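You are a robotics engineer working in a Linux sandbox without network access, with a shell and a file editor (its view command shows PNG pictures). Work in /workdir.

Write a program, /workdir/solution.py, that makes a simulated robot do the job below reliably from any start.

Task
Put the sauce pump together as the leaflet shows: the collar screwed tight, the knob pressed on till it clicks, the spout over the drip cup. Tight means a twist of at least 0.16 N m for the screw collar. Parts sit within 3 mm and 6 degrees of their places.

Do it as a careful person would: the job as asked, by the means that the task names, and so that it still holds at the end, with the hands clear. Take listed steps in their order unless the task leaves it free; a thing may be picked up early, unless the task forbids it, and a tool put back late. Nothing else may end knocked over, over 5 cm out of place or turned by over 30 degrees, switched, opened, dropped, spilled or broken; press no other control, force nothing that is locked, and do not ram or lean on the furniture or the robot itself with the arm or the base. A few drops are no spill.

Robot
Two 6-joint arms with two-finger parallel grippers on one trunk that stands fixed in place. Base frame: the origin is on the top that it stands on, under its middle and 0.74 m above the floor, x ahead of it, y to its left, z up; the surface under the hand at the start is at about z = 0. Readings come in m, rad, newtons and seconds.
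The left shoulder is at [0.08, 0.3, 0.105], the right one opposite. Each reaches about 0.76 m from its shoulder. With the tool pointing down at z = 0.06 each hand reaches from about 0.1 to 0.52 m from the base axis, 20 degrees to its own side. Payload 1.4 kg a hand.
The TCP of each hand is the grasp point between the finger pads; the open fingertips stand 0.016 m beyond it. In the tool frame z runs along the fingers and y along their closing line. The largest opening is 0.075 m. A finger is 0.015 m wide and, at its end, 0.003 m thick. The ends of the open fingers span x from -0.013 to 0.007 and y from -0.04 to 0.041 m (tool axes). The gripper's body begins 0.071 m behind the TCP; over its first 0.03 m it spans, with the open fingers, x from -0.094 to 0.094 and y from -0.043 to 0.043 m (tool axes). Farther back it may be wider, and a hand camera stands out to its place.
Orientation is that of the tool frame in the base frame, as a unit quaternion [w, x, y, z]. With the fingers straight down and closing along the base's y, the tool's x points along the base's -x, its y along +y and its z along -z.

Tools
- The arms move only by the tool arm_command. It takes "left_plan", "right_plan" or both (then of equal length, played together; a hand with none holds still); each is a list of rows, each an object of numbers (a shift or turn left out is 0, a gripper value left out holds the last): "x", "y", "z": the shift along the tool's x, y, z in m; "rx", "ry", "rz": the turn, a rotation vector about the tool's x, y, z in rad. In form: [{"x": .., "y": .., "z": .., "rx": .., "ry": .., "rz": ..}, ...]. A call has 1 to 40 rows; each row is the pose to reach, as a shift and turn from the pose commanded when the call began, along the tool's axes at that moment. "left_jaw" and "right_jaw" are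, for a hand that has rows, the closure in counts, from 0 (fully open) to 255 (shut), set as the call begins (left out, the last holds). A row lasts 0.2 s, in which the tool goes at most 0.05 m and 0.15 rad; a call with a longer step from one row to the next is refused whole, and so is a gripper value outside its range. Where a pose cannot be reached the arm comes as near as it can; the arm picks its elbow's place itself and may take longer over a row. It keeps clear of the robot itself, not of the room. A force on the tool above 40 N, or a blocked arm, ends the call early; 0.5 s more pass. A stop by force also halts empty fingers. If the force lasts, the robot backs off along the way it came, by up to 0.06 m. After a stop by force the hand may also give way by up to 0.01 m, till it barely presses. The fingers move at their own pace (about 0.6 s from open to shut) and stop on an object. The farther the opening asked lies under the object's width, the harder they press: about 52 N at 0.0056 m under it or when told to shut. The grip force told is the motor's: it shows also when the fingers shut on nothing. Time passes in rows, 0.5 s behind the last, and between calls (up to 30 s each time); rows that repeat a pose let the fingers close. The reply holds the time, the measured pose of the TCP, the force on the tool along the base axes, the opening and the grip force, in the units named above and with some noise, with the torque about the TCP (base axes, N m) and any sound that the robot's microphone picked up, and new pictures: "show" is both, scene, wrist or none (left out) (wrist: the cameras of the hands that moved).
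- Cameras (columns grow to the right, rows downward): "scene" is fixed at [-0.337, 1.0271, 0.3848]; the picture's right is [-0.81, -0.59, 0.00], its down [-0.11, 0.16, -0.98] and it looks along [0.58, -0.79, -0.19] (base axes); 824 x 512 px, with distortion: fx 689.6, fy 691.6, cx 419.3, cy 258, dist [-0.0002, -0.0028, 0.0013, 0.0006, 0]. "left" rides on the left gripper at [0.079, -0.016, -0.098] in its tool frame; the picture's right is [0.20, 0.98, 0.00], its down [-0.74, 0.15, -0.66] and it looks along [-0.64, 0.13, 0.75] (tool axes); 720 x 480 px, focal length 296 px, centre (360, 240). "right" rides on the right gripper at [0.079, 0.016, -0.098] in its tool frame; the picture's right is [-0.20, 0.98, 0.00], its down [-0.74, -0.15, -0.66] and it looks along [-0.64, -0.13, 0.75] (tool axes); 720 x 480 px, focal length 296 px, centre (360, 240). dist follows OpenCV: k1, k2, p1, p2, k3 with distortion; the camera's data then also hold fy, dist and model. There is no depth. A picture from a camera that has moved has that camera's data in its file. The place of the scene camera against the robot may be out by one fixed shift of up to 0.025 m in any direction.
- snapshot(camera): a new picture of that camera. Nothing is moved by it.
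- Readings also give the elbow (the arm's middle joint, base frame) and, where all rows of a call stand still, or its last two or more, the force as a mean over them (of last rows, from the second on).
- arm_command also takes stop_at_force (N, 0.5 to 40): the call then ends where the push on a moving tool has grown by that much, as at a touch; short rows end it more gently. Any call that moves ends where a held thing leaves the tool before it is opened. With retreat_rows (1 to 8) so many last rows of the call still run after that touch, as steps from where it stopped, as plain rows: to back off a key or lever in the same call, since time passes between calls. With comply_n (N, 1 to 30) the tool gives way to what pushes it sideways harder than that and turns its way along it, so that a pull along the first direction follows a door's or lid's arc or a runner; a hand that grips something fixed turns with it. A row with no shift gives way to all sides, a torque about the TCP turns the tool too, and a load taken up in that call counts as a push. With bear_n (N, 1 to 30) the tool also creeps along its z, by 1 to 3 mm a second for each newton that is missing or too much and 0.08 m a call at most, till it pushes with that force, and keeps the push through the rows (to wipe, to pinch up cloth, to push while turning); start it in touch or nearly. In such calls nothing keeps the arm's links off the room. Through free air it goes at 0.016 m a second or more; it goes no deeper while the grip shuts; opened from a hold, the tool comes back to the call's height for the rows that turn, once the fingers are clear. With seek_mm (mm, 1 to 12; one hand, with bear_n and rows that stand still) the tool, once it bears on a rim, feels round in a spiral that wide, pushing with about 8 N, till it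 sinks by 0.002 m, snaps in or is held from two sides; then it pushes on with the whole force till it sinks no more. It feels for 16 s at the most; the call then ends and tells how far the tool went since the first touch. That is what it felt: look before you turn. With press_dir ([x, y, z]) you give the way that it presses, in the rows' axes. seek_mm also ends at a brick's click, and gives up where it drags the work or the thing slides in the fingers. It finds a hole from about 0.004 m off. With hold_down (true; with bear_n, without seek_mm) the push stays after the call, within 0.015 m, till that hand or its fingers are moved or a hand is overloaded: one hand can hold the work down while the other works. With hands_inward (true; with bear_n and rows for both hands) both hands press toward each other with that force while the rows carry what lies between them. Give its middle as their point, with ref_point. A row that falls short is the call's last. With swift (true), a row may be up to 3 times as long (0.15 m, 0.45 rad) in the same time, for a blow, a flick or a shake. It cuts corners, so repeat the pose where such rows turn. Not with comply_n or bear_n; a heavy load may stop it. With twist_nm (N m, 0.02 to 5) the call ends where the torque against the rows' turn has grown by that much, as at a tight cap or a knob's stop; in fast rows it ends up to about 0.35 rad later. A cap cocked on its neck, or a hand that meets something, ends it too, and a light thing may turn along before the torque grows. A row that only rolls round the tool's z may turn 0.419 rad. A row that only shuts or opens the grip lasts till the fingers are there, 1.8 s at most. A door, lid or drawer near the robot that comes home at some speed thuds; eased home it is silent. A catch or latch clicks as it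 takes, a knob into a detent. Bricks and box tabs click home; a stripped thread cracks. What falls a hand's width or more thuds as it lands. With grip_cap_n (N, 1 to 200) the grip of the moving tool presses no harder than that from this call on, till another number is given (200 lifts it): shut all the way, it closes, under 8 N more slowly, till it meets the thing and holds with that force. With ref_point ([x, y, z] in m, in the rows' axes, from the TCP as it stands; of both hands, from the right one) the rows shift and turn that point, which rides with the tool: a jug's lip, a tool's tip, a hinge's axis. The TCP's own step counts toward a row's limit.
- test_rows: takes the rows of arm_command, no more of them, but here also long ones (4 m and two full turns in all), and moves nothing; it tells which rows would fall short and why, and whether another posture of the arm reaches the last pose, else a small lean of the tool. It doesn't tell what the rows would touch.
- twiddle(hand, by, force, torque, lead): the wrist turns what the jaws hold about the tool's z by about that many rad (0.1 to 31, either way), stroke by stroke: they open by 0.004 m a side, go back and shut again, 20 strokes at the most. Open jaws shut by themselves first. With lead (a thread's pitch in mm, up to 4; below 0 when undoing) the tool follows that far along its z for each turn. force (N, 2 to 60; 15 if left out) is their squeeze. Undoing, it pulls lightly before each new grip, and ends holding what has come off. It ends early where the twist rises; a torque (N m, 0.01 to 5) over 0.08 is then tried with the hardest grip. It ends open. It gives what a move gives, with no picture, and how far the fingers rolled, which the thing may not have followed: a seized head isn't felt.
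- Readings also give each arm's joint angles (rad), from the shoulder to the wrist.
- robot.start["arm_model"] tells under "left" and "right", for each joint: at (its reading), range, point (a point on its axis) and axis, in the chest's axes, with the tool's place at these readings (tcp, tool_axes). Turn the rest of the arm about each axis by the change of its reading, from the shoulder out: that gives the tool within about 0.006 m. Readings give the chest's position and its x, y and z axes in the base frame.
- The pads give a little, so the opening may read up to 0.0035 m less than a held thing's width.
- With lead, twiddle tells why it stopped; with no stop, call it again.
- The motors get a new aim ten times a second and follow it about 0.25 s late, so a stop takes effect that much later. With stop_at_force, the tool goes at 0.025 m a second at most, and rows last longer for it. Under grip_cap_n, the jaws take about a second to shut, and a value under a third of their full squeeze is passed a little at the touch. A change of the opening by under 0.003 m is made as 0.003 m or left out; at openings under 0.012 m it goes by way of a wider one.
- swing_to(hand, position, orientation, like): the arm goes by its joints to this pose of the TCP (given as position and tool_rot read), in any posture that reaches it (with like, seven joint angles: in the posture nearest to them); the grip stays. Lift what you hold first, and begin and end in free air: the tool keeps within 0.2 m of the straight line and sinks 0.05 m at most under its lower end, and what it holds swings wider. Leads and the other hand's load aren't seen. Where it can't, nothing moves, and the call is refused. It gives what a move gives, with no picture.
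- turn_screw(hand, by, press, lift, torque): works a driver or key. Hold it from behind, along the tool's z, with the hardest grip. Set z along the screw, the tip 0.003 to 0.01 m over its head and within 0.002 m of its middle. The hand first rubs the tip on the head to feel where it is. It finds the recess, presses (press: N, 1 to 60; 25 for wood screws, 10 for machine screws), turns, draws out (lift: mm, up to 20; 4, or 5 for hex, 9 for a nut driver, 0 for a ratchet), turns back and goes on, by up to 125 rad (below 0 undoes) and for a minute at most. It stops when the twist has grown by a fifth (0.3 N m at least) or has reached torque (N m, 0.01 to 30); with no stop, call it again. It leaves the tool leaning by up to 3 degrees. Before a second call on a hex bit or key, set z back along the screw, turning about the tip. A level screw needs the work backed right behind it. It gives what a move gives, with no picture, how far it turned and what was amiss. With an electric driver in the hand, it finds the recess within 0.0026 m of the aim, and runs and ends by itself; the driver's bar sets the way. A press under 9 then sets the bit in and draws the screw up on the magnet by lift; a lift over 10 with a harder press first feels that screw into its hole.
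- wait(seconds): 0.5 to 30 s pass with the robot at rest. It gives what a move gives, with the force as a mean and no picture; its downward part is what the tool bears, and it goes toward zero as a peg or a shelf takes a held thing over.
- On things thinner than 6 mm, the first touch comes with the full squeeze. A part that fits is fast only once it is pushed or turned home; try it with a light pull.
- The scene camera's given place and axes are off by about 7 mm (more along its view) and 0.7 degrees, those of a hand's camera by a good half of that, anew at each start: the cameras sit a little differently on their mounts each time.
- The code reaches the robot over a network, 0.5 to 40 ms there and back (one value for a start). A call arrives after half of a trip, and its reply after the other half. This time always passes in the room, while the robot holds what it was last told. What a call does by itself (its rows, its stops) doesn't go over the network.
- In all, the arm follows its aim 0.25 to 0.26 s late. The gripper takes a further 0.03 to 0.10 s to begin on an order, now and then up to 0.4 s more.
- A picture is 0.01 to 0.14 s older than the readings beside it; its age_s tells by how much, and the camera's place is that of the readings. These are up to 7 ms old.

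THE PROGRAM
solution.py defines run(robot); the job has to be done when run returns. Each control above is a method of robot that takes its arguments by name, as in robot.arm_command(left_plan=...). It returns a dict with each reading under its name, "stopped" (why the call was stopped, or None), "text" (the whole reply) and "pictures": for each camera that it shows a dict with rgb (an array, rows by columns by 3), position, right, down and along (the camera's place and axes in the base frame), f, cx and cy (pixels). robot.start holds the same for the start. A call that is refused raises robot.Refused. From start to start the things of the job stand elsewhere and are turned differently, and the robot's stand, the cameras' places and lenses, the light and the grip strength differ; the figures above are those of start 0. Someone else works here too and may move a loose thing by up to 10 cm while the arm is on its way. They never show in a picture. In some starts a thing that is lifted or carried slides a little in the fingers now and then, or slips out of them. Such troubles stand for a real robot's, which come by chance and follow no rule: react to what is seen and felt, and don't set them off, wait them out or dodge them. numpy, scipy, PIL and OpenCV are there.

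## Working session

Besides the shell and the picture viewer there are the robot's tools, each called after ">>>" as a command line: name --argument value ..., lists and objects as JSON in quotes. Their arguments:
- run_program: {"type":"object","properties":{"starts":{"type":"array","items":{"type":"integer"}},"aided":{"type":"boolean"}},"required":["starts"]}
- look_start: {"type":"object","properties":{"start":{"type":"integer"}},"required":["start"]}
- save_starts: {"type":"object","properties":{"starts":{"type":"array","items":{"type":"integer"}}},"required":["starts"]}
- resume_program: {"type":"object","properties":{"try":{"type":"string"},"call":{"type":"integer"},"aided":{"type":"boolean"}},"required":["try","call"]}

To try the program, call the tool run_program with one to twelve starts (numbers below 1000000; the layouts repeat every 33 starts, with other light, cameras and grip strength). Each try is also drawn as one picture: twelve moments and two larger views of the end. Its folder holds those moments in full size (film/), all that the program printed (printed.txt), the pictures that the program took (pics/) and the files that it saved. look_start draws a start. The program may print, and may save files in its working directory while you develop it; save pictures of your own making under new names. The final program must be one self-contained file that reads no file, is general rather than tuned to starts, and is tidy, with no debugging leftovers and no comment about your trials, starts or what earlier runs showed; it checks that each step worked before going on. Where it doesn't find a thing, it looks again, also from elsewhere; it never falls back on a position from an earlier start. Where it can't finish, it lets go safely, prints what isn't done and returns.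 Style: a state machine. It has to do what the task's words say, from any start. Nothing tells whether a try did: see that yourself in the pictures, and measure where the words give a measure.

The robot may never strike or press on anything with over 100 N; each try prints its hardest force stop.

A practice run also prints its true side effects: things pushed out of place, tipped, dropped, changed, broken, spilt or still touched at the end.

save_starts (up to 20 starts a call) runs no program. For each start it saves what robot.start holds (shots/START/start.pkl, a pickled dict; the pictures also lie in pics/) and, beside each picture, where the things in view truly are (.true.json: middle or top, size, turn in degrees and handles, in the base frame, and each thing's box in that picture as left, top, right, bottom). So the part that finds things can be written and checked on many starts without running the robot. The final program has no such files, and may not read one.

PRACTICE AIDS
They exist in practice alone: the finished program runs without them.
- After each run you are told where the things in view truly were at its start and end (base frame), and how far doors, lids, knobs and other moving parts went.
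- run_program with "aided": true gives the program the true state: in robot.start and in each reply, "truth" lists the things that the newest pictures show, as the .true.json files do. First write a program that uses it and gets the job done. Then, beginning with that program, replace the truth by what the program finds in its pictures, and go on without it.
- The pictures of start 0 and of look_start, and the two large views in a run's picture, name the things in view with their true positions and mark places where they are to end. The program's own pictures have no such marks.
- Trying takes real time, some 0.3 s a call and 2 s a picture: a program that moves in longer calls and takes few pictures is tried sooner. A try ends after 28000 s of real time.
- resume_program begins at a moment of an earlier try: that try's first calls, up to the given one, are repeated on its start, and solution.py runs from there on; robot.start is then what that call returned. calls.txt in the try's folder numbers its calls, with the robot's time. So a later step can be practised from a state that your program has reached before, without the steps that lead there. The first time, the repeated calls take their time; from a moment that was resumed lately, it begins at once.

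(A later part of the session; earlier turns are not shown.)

```bash
cd /workdir/dev; cat src/i_planner.py
```

```text
# ---------------------------------------------------------------------------
# Planner: which hand takes a part, and how, so that it can also put it in.
# ---------------------------------------------------------------------------

HOVER = 6 * MM
STANDOFF = 45 * MM
ROD_TIP = 85 * MM * EZ
ROUND = (0,)
ACROSS = (90, 270)
SLANTS = (-90, -75, -60, -45, 45, 60, 75, 90)
ALL_ROUND = np.arange(-180, 180, 7.5)
SIDEWAYS = np.r_[-105:-25:7.5, 30:110:7.5]
RARE = 2.0
SPARES = (22 * MM, 11 * MM)
PAD_FACE = np.array([(x, 0, z) for z in range(-26, 17, 3) for x in np.arange(9, min(z - 22, -9), -3)]) * MM


def holds(points, azimuths, width, depths=(0, 4, 7, 10), tilts=np.arange(-45, 61, 7.5), leans=(0,), cost=0.0):
    """Ways to hold a part: the tool's pose on it, the width between the pads, and a cost.

    The pads meet the part at a point that lies some depth beyond the TCP. Rare ways are for fallen parts.
    """
    found = []
    for point, azimuth, depth, tilt, lean in itertools.product(points, azimuths, depths, tilts, leans):
        rotation = about(EY, lean * DEG) @ tool_rotation(azimuth * DEG, tilt * DEG)
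        price = cost + 0.6 * (depth / 10) ** 2
        found.append((pose((np.array(point) - depth * rotation[:, 2]) * MM, rotation), width * MM, price))
    return found


class Step:
    """One step of the leaflet. Lengths are in millimetres; heights count from the part's seat.

    seat: where the part ends on its carrier. gates: the heights at which it meets a narrow opening.
    drops: the heights at which the hand may let go. rest: the height at which it first bears.
    over_rod: it is threaded over the plunger's rod, whose tip is the first gate.
    play: the spread of its seated pose, sideways and up (mm), in tilt and in yaw (degrees).
    """

    def __init__(self, name, carrier, seat, gates, drops, squeeze, ways, rest=0.0, over_rod=False,
                 play=(0.7, 0.4, 0.4, 1.2)):
        self.name, self.carrier, self.over_rod, self.squeeze = name, carrier, over_rod, squeeze
        self.seat, self.rest = pose(np.array(seat) * MM), rest * MM
        self.play = spread(np.take(play, [0, 0, 1]), np.take(play, [2, 2, 3]))
        self.gates, self.drops = np.array(gates) * MM, np.array(drops) * MM
        shape = KINDS[name].shape
        ways = [(grip, width, cost) for grip, width, cost in ways if all(
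            shape.distance(moved(grip, PAD_FACE + side * (width / 2 + 1.2 * MM) * EY)).min() > 0.4 * MM for side in (-1, 1))]
        self.grips, self.widths, self.costs = (np.array(column) for column in zip(*ways))
        period = KINDS[name].period or 15 * DEG
        self.twins = pose(rotation=about(EZ, np.arange(round(2 * np.pi / period)) * period))
        if name in ("spring", "ring"):
            self.twins = np.r_[self.twins, self.twins @ pose(2 * shape.middle, about(EX, np.pi))]

    def uprightness(self, place):
        return (place @ self.twins)[:, 2, 2].max()


STEPS = [
    Step("cup", "base", (0, -66.7, 12.8), [5.4], (0, 1.5), 30,
         holds([(0, 0, 15)], (90,), 58, (8, 10, 12)) + holds([(0, 0, 15)], (0,), 49.6, (8, 11), cost=0.3)
         + holds([(0, -12, 15), (0, 12, 15)], (90,), 58, (8, 11), cost=0.8)
         + holds([(0, y, z) for y in (-14, 0, 14) for z in (5, 14)], (90,), 58, (7, 12), ALL_ROUND, cost=RARE)),
    Step("jar", "base", (0, 30, 12.8), [24.2], (0,), 30,
         holds([(0, 0, 80)], (90,), 58, (0,))
         + holds([(0, y, z) for y in (-20, 0, 20) for z in (65, 88)], (90,), 58, (0,), cost=0.5)),
    Step("lid", "jar", (0, 0, 92), [8], (0, 2, 3.5, 5), 40, holds([(0, 0, 11)], ACROSS, 58, (10, 11.5, 13))),
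    Step("barrel", "lid", (0, 22, -72), [86, 10], (0, 3, 5, 6.5), 50,
         holds([(0, 0, 89)], range(0, 90, 15), 48, (10, 11.5, 13))
         + holds([(0, 0, 40), (0, 0, 62)], range(0, 90, 15), 31.2, (5, 11), SIDEWAYS, cost=RARE)),
    Step("ball", "barrel", (0, 0, 3), [101], (101, 103), 20, holds([(0, 0, 8)], ROUND, 15.6, (9.5, 11, 12.5))),
    Step("spring", "barrel", (0, 0, 5), [99], (56, 62, 68, 74, 81), 15,
         holds([(0, 0, 50), (0, 0, 40)], ROUND, 22.6, (0, 6, 10))
         + holds([(0, 0, 50), (0, 0, 31)], ROUND, 22.6, (3, 7), SLANTS, cost=0.3)
         + holds([(0, 0, 55), (0, 0, 43)], ROUND, 22.6, (7, 11), SIDEWAYS, cost=RARE)),
    Step("plunger", "barrel", (0, 0, 67.4), [36.6], (3, 8, 14, 24), 40,
         holds([(0, 0, 70), (0, 0, 60), (0, 0, 50)], ROUND, 10, (0,))
         + holds([(0, 0, 62), (0, 0, 45)], ROUND, 10, (10, 12.5), SLANTS, cost=1)
         + holds([(0, 0, z) for z in (25, 35, 48, 60, 72)], ROUND, 10, (11, 13), SIDEWAYS, cost=RARE),
         play=(0.4, 1.5, 2, 0.1)),
    Step("collar", "barrel", (0, 0, 93.7), [58.7, 46], (0,), 50,
         holds([(0, 0, 11)], ROUND, 42, (8, 9.5, 11))
         + holds([(0, 0, 5), (0, 0, 11)], ROUND, 42, (6, 12), ALL_ROUND, cost=RARE),
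         rest=8.8, over_rod=True, play=(0.3, 0.4, 0.3, 1.2)),
    Step("ring", "collar", (0, 0, 18.2), [40.5], (0, 10, 20), 20,
         holds([(0, 0, 7.5)], ROUND, 25.8, (10, 11.5, 13))
         + holds([(0, 0, 7)], ROUND, 25.8, (7, 12), SIDEWAYS, cost=RARE), over_rod=True),
    Step("knob", "plunger", (0, 0, 73.1), [11.9], (0,), 50,
         holds([(0, 0, 18.5)], ROUND, 39.6) + holds([(0, 0, 18)], ROUND, 39.6, (6, 12), ALL_ROUND, cost=RARE)
         + holds([(0, 0, 4.5)], ROUND, 23.8, (10, 12.5), ALL_ROUND, cost=RARE),
         rest=2, over_rod=True, play=(0.4, 3, 1, 0.1)),
    Step("spout", "lid", (0, -34, -72), [86, 10], (0,), 50,
         holds([(0, 0, 108)], range(0, 360, 15), 12, (0, 5), np.arange(0, 76, 7.5))
         + holds([(0, 0, 108)], (0, 180), 12, (8, 11), SLANTS, cost=1)
         + holds([(0, -16, 132), (0, -34, 132)], ACROSS, 12, (0,), np.arange(-45, 46, 15), range(-45, 46, 15), 0.5)
         + holds([(0, 0, 35), (0, 0, 60), (0, 0, 106)], (0, 180), 12, (8, 12), SIDEWAYS, cost=RARE)),
]


def spun(tool, place, angles):
    """A tool pose turned about the vertical through a place."""
    axis = pose(place[:3, 3])
    return axis @ pose(rotation=about(EZ, angles)) @ inverse(axis) @ tool


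class Plan:
    """One carry: the hand, its grip on the part, the part's twin pose that it takes hold of, and the open width."""

    def __init__(self, cost, arm, grip, width, opening, twin, relay):
        self.cost, self.arm, self.grip, self.twin, self.relay = cost, arm, grip, twin, relay
        self.width, self.opening = width, opening

    def like(self, other):
        turned = step_between(self.twin @ self.grip, other.twin @ other.grip)[3:]
        return self.arm is other.arm and np.linalg.norm(turned) < 20 * DEG


class Grips:
    """Some grips of one hand, with their costs so far and the openings of the fingers round the part."""

    def __init__(self, arm, poses, widths, spare, costs):
        self.arm, self.poses, self.widths, self.spare, self.costs = arm, poses, widths, spare, costs

    def opening(self, width):
        return min(width + self.spare, WIDEST)

    def dearer(self, prices, count=None):
        """The cheapest of these grips after some prices are added."""
        costs = self.costs + prices
        some = np.argsort(costs)[:np.isfinite(costs).sum()][:count]
        return Grips(self.arm, self.poses[some], self.widths[some], self.spare, costs[some])

    def plans(self, step, prices, count=80, relay=None):
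        """The cheapest plans at some prices for each grip and twin."""
        prices = prices + self.costs[:, None]
        return [Plan(prices[k, j], self.arm, self.poses[k], self.widths[k], self.opening(self.widths[k]),
                     step.twins[j], relay)
                for k, j in zip(*np.unravel_index(np.argsort(prices, axis=None)[:count], prices.shape))
                if np.isfinite(prices[k, j])]

    def over_table(self, places):
        """Whether the hand stays over the table, for each grip and each place of the part."""
        balls = Room.hand_balls(self.arm, self.widths.min(initial=WIDEST))
        heights = np.einsum("pi,gij->gpj", places[:, 2], self.poses)
        return (heights[..., :3] @ balls[:, :3].T + heights[..., 3:] - balls[:, 3]).min(2) > 0


class Goal:
    """Where a carried part is to go. Heights count from its seat there, as in a step."""

    def __init__(self, carrier, seat, twin, gates=(0.0,), drop=0.0, rest=0.0, rod=None):
        self.carrier, self.seat, self.twin, self.rod = carrier, seat, twin, rod
        self.gates, self.floor, self.bears = np.array(gates), max(drop, rest), drop <= rest
        self.aside, self.askew = np.zeros(3), 0.0
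        if rod:
            self.gates += self.tip()[2] - self.home()[2, 3] - gates[0]

    def tip(self):
        return moved(self.rod.world(), ROD_TIP[None])[0]

    def home(self):
        return self.seat if self.carrier is None else self.carrier.world() @ self.seat

    def height(self, part):
        return (part.world() @ inverse(self.twin))[2, 3] - self.home()[2, 3]

    def place(self, height):
        """The part's pose at some height; near the tip of a leaning rod, it is over that tip."""
        home = self.home()
        rotation = about(EZ, self.askew) @ (about(EZ, yaw_of(home)) if self.rod else home[:3, :3])
        place = pose(home[:3, 3] + height * EZ, rotation) @ self.twin
        if self.rod:
            share = np.clip(1 + (height - self.gates[-1] + 6 * MM) / 0.02, 0, 1)
            place[:2, 3] += share * (self.tip() - place[:3, 3])[:2]
        return shifted(place, self.aside)


class Planner:
    def __init__(self, belief, room):
        self.belief, self.room, self.bodies = belief, room, belief.bodies

    def seat(self, step):
        return self.bodies[step.carrier].world() @ step.seat

    def assembly(self):
        return [body for body in self.belief.known() if body.name == "base" or body.rests_on(self.bodies["base"])]

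    def rise(self, step, place):
        """How far a part must go straight up from a place to come free."""
        holder, over_seat = self.bodies["holder"], place[:3, 3] - self.seat(step)[:3, 3]
        if np.linalg.norm(over_seat[:2]) < 0.012:
            return max(step.gates[0] + HOVER - over_seat[2], 0.01)
        x, y, _ = (inverse(holder.world()) @ place)[:3, 3] if holder.known() else (1, 1, 1)
        return (62 if step.name == "spout" else 30 if abs(x) < 0.11 and abs(y) < 0.04 else 18) * MM

    def hidden(self, body, place, eyes):
        """For each eye, the share of a part at some place that other things hide."""
        points = np.tile(moved(place, body.kind.core), (len(eyes), 1))
        material = np.zeros(len(points))
        for other in self.belief.known():
            back = inverse(other.world())
            if other is not body and other.shape.distance(moved(back, points[:1]))[0] < 0.12:
                material += other.shape.material(moved(back, points), moved(back, eyes).repeat(len(body.kind.core), 0))
        return (material > MM).reshape(len(eyes), -1).mean(1)

    def prices(self, grips, body, places, rise, near, exact=True):
        """What it costs to hold a part with each grip at each place, to come and go, and to lift it."""
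        arm, table = grips.arm, np.full((len(grips.poses), len(places)), np.inf)
        i, j = np.nonzero(grips.over_table(places))
        tools, widths = places[j] @ grips.poses[i], grips.widths[i]
        q = arm.joints_for(np.array([tools, shifted(tools, rise / 2 * EZ), shifted(tools, rise * EZ),
                                     tools @ pose(-STANDOFF / 2 * EZ), tools @ pose(-STANDOFF * EZ)]))
        room, tilt = arm.ease(q).min(0), np.arccos(np.clip(-tools[:, 2, 2], -1, 1))
        prices = np.where(room > 0.025, 3 * np.clip(1 - room / 0.15, 0, 1) ** 2, np.inf) + (tilt / (50 * DEG)) ** 2
        prices += np.nan_to_num(0.1 * q[0, :, 5] ** 2 + 0.5 * (q[0, :, 4] - np.pi / 2) ** 2
                                + 1.5 * np.clip(1.2 - q[0, :, 2], 0, 1))
        for width in np.unique(widths) if exact else ():
            wide = grips.opening(width)
            for stage, opening in ((0, wide), (0, width), (1, width), (2, width), (3, wide), (4, wide)):
                some = np.flatnonzero(np.isfinite(prices) & (widths == width))
                if len(some):
                    close, far = self.room.clearances(arm, q[stage, some], opening, None, near, [body], alone=True)
                    prices[some] += (np.interp(close / MM, (0, 1, 4), (2, 0.11, 0), left=np.inf)
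                                     + np.interp(far / MM, (1, 4.5, 10, 20), (4, 0.48, 0.2, 0), left=np.inf))
        table[i, j] = prices
        return table

    def fitting(self, arm, step, spare):
        """The grips in which the hand does not meet the part amiss."""
        body, grips = self.bodies[step.name], Grips(arm, step.grips, step.widths, spare, step.costs)
        fine = (step.costs < RARE) | body.fallen
        for width in np.unique(step.widths):
            wide = grips.opening(width)
            for opening, back in ((width + 3 * MM, 0), (wide, STANDOFF / 3), (wide, STANDOFF / 1.5)):
                balls, some = self.room.hand_balls(arm, opening), np.flatnonzero(fine & (step.widths == width))
                if len(some):
                    centres = moved(step.grips[some], balls[:, :3] - back * EZ)
                    fine[some] = self.room.gap(centres, balls[:, 3], body.shape, np.eye(4)) > 0.7 * MM
        return grips.dearer(np.where(fine, 0, np.inf))

    def resting(self, step, grips, place, exact=True, rise=None):
        """The prices of holding a part that rests at a place, for each grip and twin."""
        body, places = self.bodies[step.name], place @ step.twins
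        near = [each for each in self.belief.known() if each.name == "holder"]
        near += self.assembly() if body.fallen or body.rests_on(self.bodies["base"]) else []
        prices = self.prices(grips, body, places, rise or self.rise(step, place), near, exact)
        i, j = np.nonzero(np.isfinite(prices))
        for back in (0, STANDOFF) if exact and len(i) else ():
            cameras = places[j] @ grips.poses[i] @ shifted(grips.arm.mount, -back * EZ)
            prices[i, j] += 1.5 * self.hidden(body, place, cameras[:, :3, 3])
        return prices

    def seating(self, step, grips):
        """The prices of putting a part in, for each grip, twin and drop."""
        places, near = self.seat(step) @ step.twins, self.assembly()
        return np.stack([self.prices(grips, self.bodies[step.name], shifted(places, drop * EZ),
                                     step.gates[0] + HOVER + 8 * MM - drop, near) + 30 * (drop - step.drops[0])
                         for drop in step.drops], axis=2)

    def spots(self, step, rest):
        """Places to put a part down at some rest: free spots or, for the upright spout, its socket."""
        body, holder = self.bodies[step.name], self.bodies["holder"]
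        yaws = np.arange(0, (body.kind.period or 1e-3) if abs(rest[2, 2]) > 0.99 else 2 * np.pi, 30 * DEG)
        if body.name == "spout" and rest is STANDING:
            return [holder.world() @ upright(*SOCKET, yaw) for yaw in yaws if holder.known()]
        spots = np.array(list(itertools.product(np.arange(0.11, 0.46, 0.03), np.arange(-0.42, 0.43, 0.03), [0.005])))
        things = [(each.shape, each.world()) for each in self.belief.known() if each is not body]
        gaps = np.min([self.room.gap(spots[:, None], np.zeros(1), *thing) for thing in things + [(TRUNK, np.eye(4))]], axis=0)
        radius = np.linalg.norm(moved(rest, np.concatenate(body.shape.hulls))[:, :2], axis=1).max()
        places = [upright(x, y, 0, yaw) @ rest for x, y, _ in spots[gaps > radius + 0.025] for yaw in yaws]
        return [places[k] for k in np.random.default_rng(0).permutation(len(places))[:200]]

    def via(self, step, place, hands, exact=True):
        """The least cost of some hands' grips when the part is at a place."""
        return min((grips.costs + self.resting(step, grips, place, exact).min(1)).min(initial=np.inf) for grips in hands)

    def relays(self, step, ends):
        """Places to put a part down that suit a hand of each of some sets: the last set's cost, the place, the first set."""
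        for rest in self.bodies[step.name].rests():
            able = [[grips.dearer(np.where(grips.over_table(rest @ step.twins).any(1), 0, np.inf), 30) for grips in hands]
                    for hands in ends(rest)]
            able, found = [[grips for grips in hands if len(grips.poses)] for hands in able], 0
            places = self.spots(step, rest) if all(able) else []
            roughs = [sum(self.via(step, place, hands, False) for hands in able) for place in places]
            for k in np.argsort(roughs)[:min(60, np.isfinite(roughs).sum())]:
                costs = [self.via(step, places[k], hands) if found < 8 else np.inf for hands in able]
                if np.isfinite(costs).all():
                    found += 1
                    yield costs[-1], places[k], able[0]

    def detours(self, step, takes, hands, puts):
        """Plans that put a part down where it can be taken to its seat, or else where it can be set more upright."""
        body, plans = self.bodies[step.name], []

        def ends(rest):
            if step.uprightness(rest) < step.uprightness(body.world()) - 0.3:
                return [[]]
            prices = [put.copy() for put in puts]
            for other in body.rests():
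                for price, grips in zip(prices, hands if step.uprightness(other) > step.uprightness(rest) + 0.3 else ()):
                    able = grips.over_table(other @ step.twins).any(1)
                    price[able] = np.minimum(price[able], 12 - 4 * step.uprightness(other))
            return takes, [grips.dearer(price) for grips, price in zip(hands, prices)]

        for cost, place, able in self.relays(step, ends):
            for grips in able:
                best = grips.dearer(self.resting(step, grips, place).min(1) + cost + 2.5, 1)
                here = self.resting(step, best, body.world())
                plans += best.plans(step, here - here.min(initial=np.inf), 1, place)
        return plans

    def plans(self, step):
        """The ways to bring a part on: straight to its seat, or else by way of a relay."""
        for spare in SPARES:
            hands = [self.fitting(arm, step, spare) for arm in self.belief.arms.values()]
            takes = [self.resting(step, grips, self.bodies[step.name].world()) for grips in hands]
            puts = [self.seating(step, grips).min((1, 2)) for grips in hands]
            plans = [plan for grips, take, put in zip(hands, takes, puts) for plan in grips.plans(step, take + put[:, None])]
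            if min([plan.cost for plan in plans], default=np.inf) > 4:
                plans += self.detours(step, [grips.dearer(take.min(1)) for grips, take in zip(hands, takes)], hands, puts)
            if plans:
                return plans
        return []

    def fastenings(self, step):
        """The ways to take hold of a part that is on its seat but not yet fast: the more upright, the better."""
        hands = [self.fitting(arm, step, SPARES[0]) for arm in self.belief.arms.values()]
        return [plan for grips in hands for plan in grips.plans(
            step, self.resting(step, grips, self.seat(step), rise=step.rest + HOVER) + 20 * (1 + grips.poses[:, 2, 2:3]))]

    def sweep(self, arm, body, opening):
        """How far the hand can turn about a seated part's axis: clockwise (below zero) and back."""
        angles = np.arange(-240, 241, 5) * DEG
        q = arm.joints_for(spun(arm.world(), body.world(), angles))
        fine = arm.ease(q) > min(0.06, arm.ease(arm.joints()) - 0.01)
        fine[fine] = self.room.clearances(arm, q[fine], opening, near=self.assembly())[1] > 8 * MM
        return (angles[~fine & (angles < 0)].max(initial=angles[0]) + 5 * DEG,
                angles[~fine & (angles > 0)].min(initial=angles[-1]) - 5 * DEG)

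    @staticmethod
    def holding(plan, grip):
        return Grips(plan.arm, grip[None], np.array([plan.width]), plan.opening - plan.width, np.zeros(1))

    def spot(self, step, plan):
        """Where the part in a hand can be put down, as upright as may be."""
        grips = self.holding(plan, inverse(self.bodies[step.name].pose))
        found = [(cost - 4 * step.uprightness(place), place) for cost, place, _ in self.relays(step, lambda rest: [[grips]])]
        return min(found, key=lambda each: each[0])[1] if found else None

    def goals(self, step, plan):
        """Where the part in a hand may go from there, the best first."""
        rod, found = self.bodies["plunger"] if step.over_rod else None, []
        for extra, grip in ((0, inverse(self.bodies[step.name].pose)), (20, plan.twin @ plan.grip)):
            if plan.relay is None:
                prices = self.seating(step, self.holding(plan, grip))[0]
                found += [(prices[k, j] + extra, Goal(self.bodies[step.carrier], step.seat, step.twins[k], step.gates,
                                                      step.drops[j], step.rest, rod))
                          for k, j in zip(*np.nonzero(np.isfinite(prices)))]
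            else:
                prices = self.resting(step, self.holding(plan, grip), plan.relay)[0]
                holder = self.bodies["holder"] if step.name == "spout" and plan.relay[2, 2] > 0.9 else None
                seat = plan.relay if holder is None else inverse(holder.world()) @ plan.relay
                found += [(prices[k] + extra, Goal(holder, seat, step.twins[k], [0.05 if holder else 0.0]))
                          for k in np.flatnonzero(np.isfinite(prices))]
        return [goal for _, goal in sorted(found, key=lambda each: each[0])]
```

```bash
cd /workdir/dev; cat src/f_search.py; cat logs.py
```

```text
# ---------------------------------------------------------------------------
# Search: pictures vote, on level sheets over the table, for edges and colours.
# ---------------------------------------------------------------------------

CELL = 3 * MM
LEVEL = 4 * MM
BINS = 8
FARTHEST = 0.68
TRUNK = trunk_shape()


def direction_bin(ways):
    return np.rint(np.arctan2(ways[..., 1], ways[..., 0]) * (BINS / np.pi)).astype(int) % BINS


def resting_doubt(place, shift=4.0, yaw=4.0, askew=0.0):
    """How well a thing that rests on a flat top is known, along its own axes. Askew is from 0 to 1."""
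    back = np.kron(np.eye(2), place[:3, :3].T)
    rolling, tilt = spread(0, [0, 0, 6 * (abs(place[2, 2]) < 0.9)]), 0.2 + 7 * askew
    return back @ spread([shift, shift, 0.3 + 4 * askew], [tilt, tilt, yaw]) @ back.T + rolling


@functools.lru_cache(maxsize=None)
def template(kind, rest_number):
    """The level edges of a thing at rest that show from above: points, directions and weights."""
    shape, rest = kind.shape, kind.rests[rest_number]
    eyes = moved(inverse(rest), np.array([(np.cos(a), np.sin(a), 1.3) for a in np.arange(8) * np.pi / 4 + 0.2]))
    weights = np.mean([there & (shape.material(points, eye) < shape.slacks)
                       for eye in eyes for points, there in [shape.outline(eye)]], axis=0)
    points, ways = moved(rest, shape.outline(eyes.mean(0))[0]), shape.tangents @ rest[:3, :3].T
    keep = np.flatnonzero((np.abs(ways[:, 2]) < 0.2) & (weights > 0.2) & (points[:, 2] < 0.18))
    keep = keep[::len(keep) // 90 + 1]
    return points[keep], ways[keep], weights[keep] / weights[keep].sum()


class View:
    """A picture without the things that are known to be in it. A fallen thing may lie on the flat ones."""

    def __init__(self, picture, bodies):
        self.picture, self.camera = picture, picture.camera()
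        self.free, self.free_of_edges = (np.uint8(picture.hand == 0) for _ in range(2))
        for body in bodies:
            self.blot(body)

    def blot(self, body):
        whole = edges = self.picture.cover(self.camera, [(body.shape, body.world())])
        if len(body.kind.decks):
            edges = np.zeros_like(whole)
            columns, rows = Edges(self.picture, self.camera, body.shape, body.world(), []).pixels.astype(int).T
            edges[rows, columns] = 1
        for free, mask in ((self.free, edges if body.name == "holder" else whole), (self.free_of_edges, edges)):
            free[cv2.dilate(mask, np.ones((7, 7), np.uint8)) > 0] = 0

    def on_decks(self):
        view = copy.copy(self)
        view.free, view.picture = self.free_of_edges, copy.copy(self.picture)
        view.picture.unexplained = cv2.dilate(view.free, np.ones((3, 3), np.uint8))
        return view

    def edges(self):
        pixels, ways = self.picture.edge_pixels
        keep = self.free[pixels[:, 1], pixels[:, 0]] > 0
        return pixels[keep], ways[keep]

    def showing(self, colour):
        if colour in ("printed", "wiry"):
            mask, (columns, rows) = np.zeros(self.free.shape, np.float32), self.edges()[0].T
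            mask[rows, columns] = 1
            return np.uint8(100 * np.clip(cv2.GaussianBlur(mask, (0, 0), 4.5) * 7 - 0.5, 0, 1))
        return np.uint8(self.picture.colours == COLOURS.index(colour)) * 100

    def crossings(self, shape, place):
        """How many edges run across a round thing between its two ends."""
        (pixels, ways), local = self.edges(), moved(inverse(self.camera) @ place, np.array([shape.low, shape.high]) * EZ)
        inside = self.picture.cover(self.camera, [(shape, place)])[pixels[:, 1], pixels[:, 0]] > 0
        axis, width = unit(np.diff(self.picture.project(local), axis=0)[0]), 2 * shape.high[0] / local[:, 2].mean()
        return (np.abs(ways[inside] @ axis) < 0.75).sum() / (width * self.picture.focal)

    def miscoloured(self, body):
        """The share of a thing's place in the picture that shows a bright colour which is not its own."""
        colours = self.picture.colours[self.picture.cover(self.camera, [(body.shape, body.world())]) > 0]
        return ((colours < 3) & (colours != COLOURS.index(body.kind.colour))).sum() / (len(colours) + 1)

    def sees(self, points):
        """How large and how whole some points are in the picture."""
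        local = moved(inverse(self.camera), points)
        pixels = self.picture.project(local)
        inside = (local[:, 2] > 0.05) & self.picture.inside(pixels)
        columns, rows = pixels[inside].astype(int).T
        return (self.picture.hand[rows, columns] == 0).sum() / len(points) / np.linalg.norm(local, axis=1).mean()


class Sheets:
    """A rectangle of the table, cut into cells."""

    def __init__(self, views, low, high):
        self.views, self.low = views, np.array(low)
        self.size = tuple(int(count) for count in np.ceil((np.array(high) - low) / CELL))
        self.x, self.y = np.meshgrid(*(np.float32(low[k] + CELL * np.arange(self.size[k])) for k in (0, 1)))

    def homography(self, view, z):
        """From cells at height z to pixels."""
        lens = np.array([[view.picture.focal, 0, view.picture.centre[0]],
                         [0, view.picture.focal, view.picture.centre[1]], [0, 0, 1]])
        cells = np.array([[CELL, 0, self.low[0]], [0, CELL, self.low[1]], [0, 0, z], [0, 0, 1]])
        return lens @ inverse(view.camera)[:3] @ cells

    def warped(self, view, z, image):
        return cv2.warpPerspective(image, self.homography(view, z), self.size,
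                                   flags=cv2.INTER_NEAREST | cv2.WARP_INVERSE_MAP)

    def seen(self, view, z):
        x, y, height = np.float32(view.camera[:3, 3] - z * EZ)
        ahead = np.float32(view.camera[:3, 2])
        near = (self.x - x) ** 2 + (self.y - y) ** 2 < min(FARTHEST ** 2 - height ** 2, (3 * max(height, 0)) ** 2)
        return self.warped(view, z, view.free) * (near & ((self.x - x) * ahead[0] + (self.y - y) * ahead[1]
                                                          > height * ahead[2]))

    def colour_votes(self, z, images):
        votes, count = np.zeros((2, *self.x.shape), np.float32)
        for view, image in zip(self.views, images):
            seen = self.seen(view, z)
            votes += self.warped(view, z, image) * seen
            count += seen
        return votes / (count + 0.7) / 100

    def edge_votes(self, z):
        """For each direction, how much more often than by chance an edge runs through each cell."""
        votes, count = np.zeros((BINS, *self.x.shape), np.uint8), np.zeros(self.x.shape, np.float32)
        for view in self.views:
            seen, (pixels, ways) = self.seen(view, z), view.edges()
            count += seen
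            back = np.linalg.inv(self.homography(view, z))
            here, onward = (np.c_[p, np.ones(len(p))] @ back.T for p in (pixels, pixels + ways))
            cells, ways = here[:, :2] / here[:, 2:], onward[:, :2] / onward[:, 2:] - here[:, :2] / here[:, 2:]
            keep = (here[:, 2] > 0) & ((cells >= 0) & (cells <= np.array(self.size) - 1)).all(1)
            (columns, rows), marks = np.rint(cells[keep]).astype(int).T, np.zeros_like(votes)
            for aside in (-0.13, 0.13):
                marks[direction_bin(ways[keep] @ about(EZ, aside)[:2, :2]), rows, columns] = 1
            votes += cv2.dilate(marks.reshape(-1, self.size[0]), np.ones((3, 3), np.uint8)).reshape(votes.shape) * seen
        votes = votes / (count + np.float32(0.7))
        chance = cv2.blur(votes.mean(0), (9, 9))
        return np.array([cv2.GaussianBlur(sheet - chance, (0, 0), 0.8) for sheet in votes])

    def guesses(self, kind, rest_number, floor):
        """The most likely poses of a thing on a top of some height, with their scores."""
        rest = kind.rests[rest_number]
        (points, ways, weights), core = template(kind, rest_number), moved(rest, kind.core)
        period = kind.period if abs(rest[2, 2]) > 0.99 else 2 * np.pi
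        turns = about(EZ, np.linspace(0, period, int(period * kind.shape.reach / (2 * CELL)) + 1, endpoint=False)
                      ) if period else np.eye(3)[None]
        turns = turns[::len(turns) // 100 + 1]
        border = int(kind.shape.reach / CELL) + 25
        terms, images = [], [view.showing(kind.colour) for view in self.views]
        for level in np.unique(np.rint(points[:, 2] / LEVEL)):
            some = np.rint(points[:, 2] / LEVEL) == level
            terms.append((self.edge_votes(floor + points[some, 2].mean()), points[some], ways[some], weights[some]))
        for z in np.unique(core[:, 2].round(4)):
            some, share = core[:, 2].round(4) == z, 0.25 if kind.colour in ("grey", "pale") else 0.8
            votes = cv2.GaussianBlur(self.colour_votes(floor + z, images), (0, 0), 1.2)
            if kind.colour == "wiry":
                _, labels, stats, _ = cv2.connectedComponentsWithStats(np.uint8(votes > 0.25))
                votes[(labels > 0) & (stats[labels, 2:4].max(2) * CELL > 5 * kind.shape.reach)] = -0.2
            terms.append((votes[None], core[some], core[some], np.full(some.sum(), share / len(core))))
        terms = [(np.pad(np.int8(votes * 100), ((0, 0), (border, border), (border, border))), *others)
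                 for votes, *others in terms]
        best, best_turn = np.full(self.x.shape, -1, np.float32), np.zeros(self.x.shape, np.uint8)
        for number, rotation in enumerate(turns):
            score = np.zeros(self.x.shape, np.float32)
            for votes, spots, directions, shares in terms:
                cells = np.rint((spots @ rotation.T)[:, :2] / CELL).astype(int) + border
                for (i, j), k, share in zip(cells, direction_bin(directions @ rotation.T) % len(votes), shares):
                    score += votes[k, j:j + self.size[1], i:i + self.size[0]] * np.float32(share / 100)
            best_turn[score > best] = number
            best = np.maximum(best, score)
        rows, columns = np.nonzero((best == cv2.dilate(best, np.ones((9, 9), np.uint8))) & (best > 0.1))
        order = np.argsort(-best[rows, columns])[:60]
        return [(best[j, i], pose((self.x[j, i], self.y[j, i], floor), turns[best_turn[j, i]]) @ rest)
                for j, i in zip(rows[order], columns[order])]


class Search:
    """Finds things in a set of pictures and tells the belief."""

    def __init__(self, belief, pictures):
        self.belief, self.views = belief, [View(picture, belief.known()) for picture in pictures]

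    def floors(self, body):
        """The flat tops on which a thing may rest: each as its pose and half its size."""
        return [(other.world() @ pose((0, y, z)), np.array([width, length]) / 2) for other in self.belief.known()
                for width, length, y, z in other.kind.decks[:None if body.fallen else 1]
                if body.fallen or body.shape.reach < 0.06]

    def plausible(self, middle):
        """A thing is neither in the robot nor in or behind the leaflet."""
        leaflet = self.belief.bodies["leaflet"]
        behind = leaflet.known() and moved(inverse(leaflet.world()), middle)[0, 1] > 0.07
        feet = [np.linalg.norm((middle[0] - arm.chain.root)[:2]) for arm in self.belief.arms.values()]
        return not behind and TRUNK.distance(middle * [1, 1, 0])[0] > 2 * MM and min(feet) > 0.05

    def guesses(self, body, views, low, high):
        """Poses worth a closer look, each with its carrier and its doubt."""
        holder, floors, found = self.belief.bodies["holder"], self.floors(body), [[] for _ in body.rests()]
        if body.name == "spout" and holder.known():
            yield [(holder, upright(*SOCKET, yaw), spread([1.5, 1.5, 1], [2.5, 2.5, 9]))
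                   for yaw in np.arange(0, 360, 18) * DEG]
        areas = [(None, low, high)]
        for floor in floors:
            corners = moved(floor[0], np.array([(*floor[1] * (i, j), 0) for i in (-1, 1) for j in (-1, 1)]))[:, :2]
            if (corners.max(0) > low).all() and (corners.min(0) < high).all():
                areas.append((floor, corners.min(0) - 0.04, corners.max(0) + 0.04))
        for (floor, *corners), number in itertools.product(areas, range(len(body.rests()))):
            for score, place in Sheets(views, *corners).guesses(body.kind, number, floor[0][2, 3] if floor else 0.0):
                middle = moved(place, body.shape.middle[None])
                over = [(np.abs(moved(inverse(top), middle)[0, :2]) - half).max() for top, half in ([floor] if floor else floors)]
                if (over[0] < 5 * MM if floor else min(over, default=0) > -5 * MM) and self.plausible(middle):
                    found[number].append((score, place))
        found = [each for some in found for each in sorted(some, key=lambda each: -each[0])[:6]]
        least = 0.5 * max([score for score, _ in found], default=0)
        spins = np.arange(0, 90, 15) if body.name == "barrel" else np.array([0, 180] if len(body.kind.decks) else [0])
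        yield [(None, place, resting_doubt(place, 4, 4 + 4 * body.fallen, body.fallen)) for score, first in found if score > least
               for place in first @ pose(rotation=about(EZ, spins * DEG))]

    def merit(self, body, views, count):
        """How well a thing fits the pictures that show it best; the belief learns from them."""
        points = moved(body.world(), body.shape.points[::len(body.shape.points) // 20])
        sights = np.array([view.sees(points) for view in views])
        chosen = [views[k] for k in np.argsort(-sights)[:count] if sights[k] > 0.4 * sights.max() > 0]
        fits = [self.belief.review(view.picture, body) for view in chosen]
        merit = sum(fit.count * fit.quality for fit in fits) / (sum(fit.count for fit in fits) + 10)
        if body.kind.colour == "wiry" and chosen:
            merit *= np.clip(np.mean([view.crossings(body.shape, body.world()) for view in chosen]) / 4, 0, 1.3)
        elif body.fallen and chosen:
            merit *= 1 - np.mean([view.miscoloured(body) for view in chosen])
        return merit * 0.6 ** max(body.doubts() - 1, 0) * (0.8 if body.world()[2, 2] < -0.9 else 1)

    def ranked(self, body, guesses, views, count):
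        """Some guesses with their merits, the best first; those lose that sink into their floor or hover."""
        before, found = self.belief.saved(), []
        for guess in guesses:
            self.belief.put(body, *guess)
            merit, corners = self.merit(body, views, count), np.concatenate(body.shape.hulls)
            sunk = moved(guess[1], corners)[:, 2].min() - moved(body.pose, corners)[:, 2].min()
            found.append((merit * (1 - min(25 * max(sunk, -sunk / 4), 0.2)), guess))
            self.belief.restore(before)
        return sorted(found, key=lambda each: -each[0])

    def find(self, body, middle, reach):
        """Whether the thing is found within some reach of a place on the table."""
        low = np.maximum(middle - reach, (-0.2 if body.fallen else -0.08, -0.85))
        views = [view.on_decks() if body.fallen else view for view in self.views]
        body.carrier = body.pose = None
        for guesses in self.guesses(body, views, low, np.minimum(middle + reach, (0.8, 0.85))):
            guesses = [guess for _, guess in self.ranked(body, guesses, views, 2)[:4 if body.fallen else 3]]
            guesses += [(None, place, resting_doubt(place, 4, 8)) for on, place, _ in guesses if body.fallen and not on]
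            for merit, guess in self.ranked(body, guesses, views, 6)[:1]:
                if merit > good_quality(body.name) * (0.75 if body.fallen else 1):
                    self.belief.put(body, *guess)
                    self.merit(body, views, 8)
                    for view in self.views:
                        view.camera = view.picture.camera()
                        view.blot(body)
                    return True
        return False


PAD = pose(8 * MM * EZ)
SLIDES = np.array([PAD @ pose((x * MM, 0, z * MM), about(EY, angle * DEG)) @ inverse(PAD)
                   for x in range(-20, 21, 2) for z in range(-14, 29, 2) for angle in range(-33, 34, 3)])
PAD_POINTS = np.array([(x, 0, z) for x in (-5, 5) for z in (-12, -2, 6, 14)]) * MM
IN_FINGERS = spread([1.5, 0.3, 1.5], [1, 2.5, 1.5])


def slid_poses(picture, body):
    """Poses to which a held part may have slid between the pads, by the edges near its outline."""
    shape, view = body.detail or body.shape, inverse(picture.arm.true_mount())
    eye = inverse(view @ body.pose)[:3, 3]
    points, there = shape.outline(eye)
    keep = np.flatnonzero(there & (shape.material(points, eye) < shape.slacks))
    keep = keep[::len(keep) // 100 + 1]
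    marks, (spots, ways) = np.zeros((BINS, *picture.hand.shape), np.uint8), picture.edge_pixels
    for aside in (-0.13, 0.13):
        marks[direction_bin(ways @ about(EZ, aside)[:2, :2]), spots[:, 1], spots[:, 0]] = 100
    marks = np.array([cv2.GaussianBlur(cv2.dilate(sheet, np.ones((4, 4), np.uint8)), (0, 0), 1.5) for sheet in marks])
    votes = np.pad((marks - cv2.blur(marks.mean(0), (15, 15)) - 15) * (picture.hand == 0), ((0, 0), (1, 1), (1, 1)))
    places = SLIDES @ body.pose
    pads = moved(inverse(places), PAD_POINTS + (picture.opening / 2 - 1.5 * MM) * EY)
    places = places[np.min([shape.distance(pads[:, k]) for k in range(len(PAD_POINTS))], axis=0) < 1.5 * MM]
    places = np.r_[body.pose[None], places]
    pixels, onward = (picture.project(moved(np.float32(view @ places), np.float32(each[keep])))
                      for each in (points, points + MM * shape.tangents))
    columns, rows = np.moveaxis(np.clip(pixels + 1.5, 0, picture.size + 1).astype(int), -1, 0)
    scores, found = votes[direction_bin(onward - pixels), rows, columns].sum(1), []
    for _ in range(5):
        found.append(places[scores.argmax()])
        scores[np.abs(pixels - pixels[scores.argmax()]).mean((1, 2)) < 3] = -np.inf
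    return found


def colour_step(picture, body, place):
    """How sharply the colour of a held part ends at the outline that it has in some pose."""
    if body.kind.colour not in ("red", "yellow", "black"):
        return 0.0
    mask = picture.cover(picture.arm.true_mount(), [(body.shape, place)])
    grown, shrunk = (change(mask, np.ones((7, 7), np.uint8)) for change in (cv2.dilate, cv2.erode))
    shown, free = picture.colours == COLOURS.index(body.kind.colour), picture.hand == 0
    inside, outside = (shown[band & free].sum() / ((band & free).sum() + 30) for band in (mask > shrunk, grown > mask))
    return inside - outside


def rival_pose(picture, body):
    """The pose of a held part that fits a picture best, the merit of its believed pose, and that of the best."""
    screens, mount = picture.arm.pieces(picture.opening), picture.arm.true_mount()
    starts = [(body.pose, IN_FINGERS / 25)] + [(place, IN_FINGERS) for place in [body.pose] + slid_poses(picture, body)]
    fits = [Fit(picture, mount, body.detail or body.shape, place, screens, carried(place, doubt)) for place, doubt in starts]
    places = [nudged(place, fit.step) for (place, _), fit in zip(starts, fits)]
    ends = np.array([body.shape.low, body.shape.high]) * ([1, 1, 1] if body.kind.period else EZ)
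    gaps = np.linalg.norm(moved(np.array(places), ends) - moved(body.pose, ends), axis=2).max(1)
    merits = np.array([fit.quality * fit.count / (max(fit.count, (fit.count + fits[0].count) / 2) + 20)
                       + 0.3 * colour_step(picture, body, place) for fit, place in zip(fits, places)]) - 1.5 * gaps
    return places[merits.argmax()], merits[0], merits.max()


import pickle,glob,json,os,sys,time
from sol import *
np.set_printoptions(precision=2,suppress=True,linewidth=170)
cv2.setNumThreads(1)
def read(run):
    f=open(f'/workdir/runs/{run}/log.pkl','rb');out=[]
    while True:
        try: out.append(pickle.load(f))
        except EOFError: return out
def rgb(path): return cv2.imread(path)[...,::-1].copy()
def tpose(t):
    return upright(t['centre'][0],t['centre'][1],t['foot_top_z'][0],t['yaw']*DEG)
def load(run):
    """belief, pictures, truth"""
    L=read(run);st=L[0][2];B=Belief(st);files=sorted(f for f in glob.glob(f'/workdir/runs/{run}/pics/*.png'))
    files=[f for f in files if not os.path.basename(f).startswith('000')]
    P=[];T={};k=0
    for name,kw,r in L:
        for t in r.get('truth') or []: T.setdefault(t['name'].split()[-1],t)
        if 'left_position' in r:
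            for a in B.arms.values(): a.read(r)
        if name=='snapshot':
            s=kw['camera'];d=dict(r['pictures'][s]);assert files[k].endswith(s+'.png'),files[k];d['rgb']=rgb(files[k]);k+=1
            P.append(Picture(d,B.arms[s]))
    return B,P,T
def draw(im,pic,camera,body,col=(0,255,0),scale=1,screens=(),origin=(0,0)):
    e=Edges(pic,camera,body.shape,body.world(),list(screens),2.5/scale*2)
    for x,y in (e.pixels+.5-origin)*scale: cv2.circle(im,(int(x*4-2),int(y*4-2)),3,col,-1,cv2.LINE_AA,2)
def bright(pic):
    im=pic.rgb[...,::-1].copy();return cv2.convertScaleAbs(im,alpha=140/np.median(im[:150]))
def truth_pose(name,T):
    t=T[name];c=np.array(t['centre']);yaw=t['yaw']*DEG;z=t['foot_top_z'][0]
    if name=='spout':
        if t['tilt']<10:
            p=tpose(t)@pose([0,.0295,0]);p[2,3]=z+.002 if z>.003 else z;return p
    if name=='ball': return pose(c-.008*EZ)
    if name=='spring' and t['tilt']>45:
        return None
    return tpose(t)
def fitted():
    return {**pickle.load(open('/workdir/dev/fit2_a.pkl','rb')),**pickle.load(open('/workdir/dev/fit2_b.pkl','rb'))}
def crop(pic,camera,body,size,scale,over=True,screens=()):
    c=pic.project(moved(inverse(camera)@body.world(),body.shape.middle[None]))[0];o=np.clip(c-size/2,0,pic.size-size).astype(int)
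    im=cv2.resize(bright(pic)[o[1]:o[1]+size,o[0]:o[0]+size],None,fx=scale,fy=scale,interpolation=cv2.INTER_CUBIC)
    if over: draw(im,pic,camera,body,scale=scale,origin=o,screens=screens)
    return im
class Run:
    """saved looks of a run"""
    def __init__(s,run):
        s.dir=f'/workdir/runs/{run}';s.L=read(os.path.basename(s.dir));s.looks={};f=open(s.dir+'/looks.pkl','rb')
        while True:
            try: x=pickle.load(f);s.looks[x[0]]=x
            except EOFError: break
        st=dict(s.L[0][2]);s.B=Belief(st)
        F=sorted(glob.glob(s.dir+'/pics/*.png'),key=lambda p:int(os.path.basename(p).split('_')[0]))[3:];s.F=dict(zip([k for k,x in enumerate(s.L) if x[0]=='snapshot'],F))
    def at(s,n,after=False):
        _,side,wanted,before,aft=s.looks[n];B=s.B;cov,err,bodies,arms=aft if after else before
        B.restore((before[0].astype(float),err,[(B.bodies.get(c) or B.arms.get(c),p) for c,p in bodies]))
        for a,x in zip(B.arms.values(),arms): a.reading,a.opening,a.aim,a.sag,a.sides=x
        d=dict(s.L[n][2]['pictures'][side],rgb=rgb(s.F[n]))
        return B,Picture(d,B.arms[side]),wanted
    def truth(s,n): return {t['name'].split()[-1]:t for t in s.L[n][2].get('truth') or []}
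    def show(s,n,name=None,size=240,scale=2,over=True,after=True,gain=1.,gamma=1.):
        B,pic,w=s.at(n,after);arm=pic.arm;cam=arm.camera_at(arm.joints());b=B.bodies[name or w[0]]
        im=crop(pic,cam,b,size,scale,False);im=np.uint8(255*np.clip(im/255*gain,0,1)**gamma)
        c=pic.project(moved(inverse(cam)@b.world(),b.shape.middle[None]))[0];o=np.clip(c-size/2,0,pic.size-size).astype(int)
        if over:
            for x in B.known():
                if x.name!='leaflet': draw(im,pic,cam,x,(0,255,0) if x is b else (0,200,255),scale,B.screens(pic,arm.world(),x),o)
        cv2.putText(im,str(n),(4,16),0,.55,(255,255,255),1);return im
def grid(ims,cols,path='/tmp/v/a.jpg'):
    ims=ims+[ims[0]*0]*(-len(ims)%cols);cv2.imwrite(path,np.vstack([np.hstack(ims[k:k+cols]) for k in range(0,len(ims),cols)]),[1,88])
def states(run):
    f=open(f'/workdir/runs/{run}/states.pkl','rb');out=[]
    while True:
        try: out.append(pickle.load(f))
        except EOFError: return out
def survey_pics(R,upto):
    ns=[n for n in sorted(R.looks) if n<=upto];P=[R.at(n,True)[1] for n in ns];return ns,P
def restore(B,st):
    _,err,bodies,arms=st['B'];B.restore((st['cov'],err,[(B.bodies.get(c) or B.arms.get(c),p) for c,p in bodies]))
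    for a,x in zip(B.arms.values(),arms): a.reading,a.opening,a.aim,a.sag,a.sides=x
def relook(R,n,verbose=True):
    B,pic,w=R.at(n);H=Hands.__new__(Hands);H.belief=B;H.driver=type('D',(),{'picture':lambda s,a:pic})();H.wariness=WARINESS
    fit=B.fit
    def f(p,b,l=None):
        x=fit(p,b,l)
        if verbose and x.count: print('   ',b.name,'q %.2f n %.0f'%(x.quality,x.count),x.good,x.step*1e3)
        return x
    B.fit=f;fits=H.look(pic.arm,*[B.bodies[x] for x in w]);del B.fit;return B,pic,fits
```

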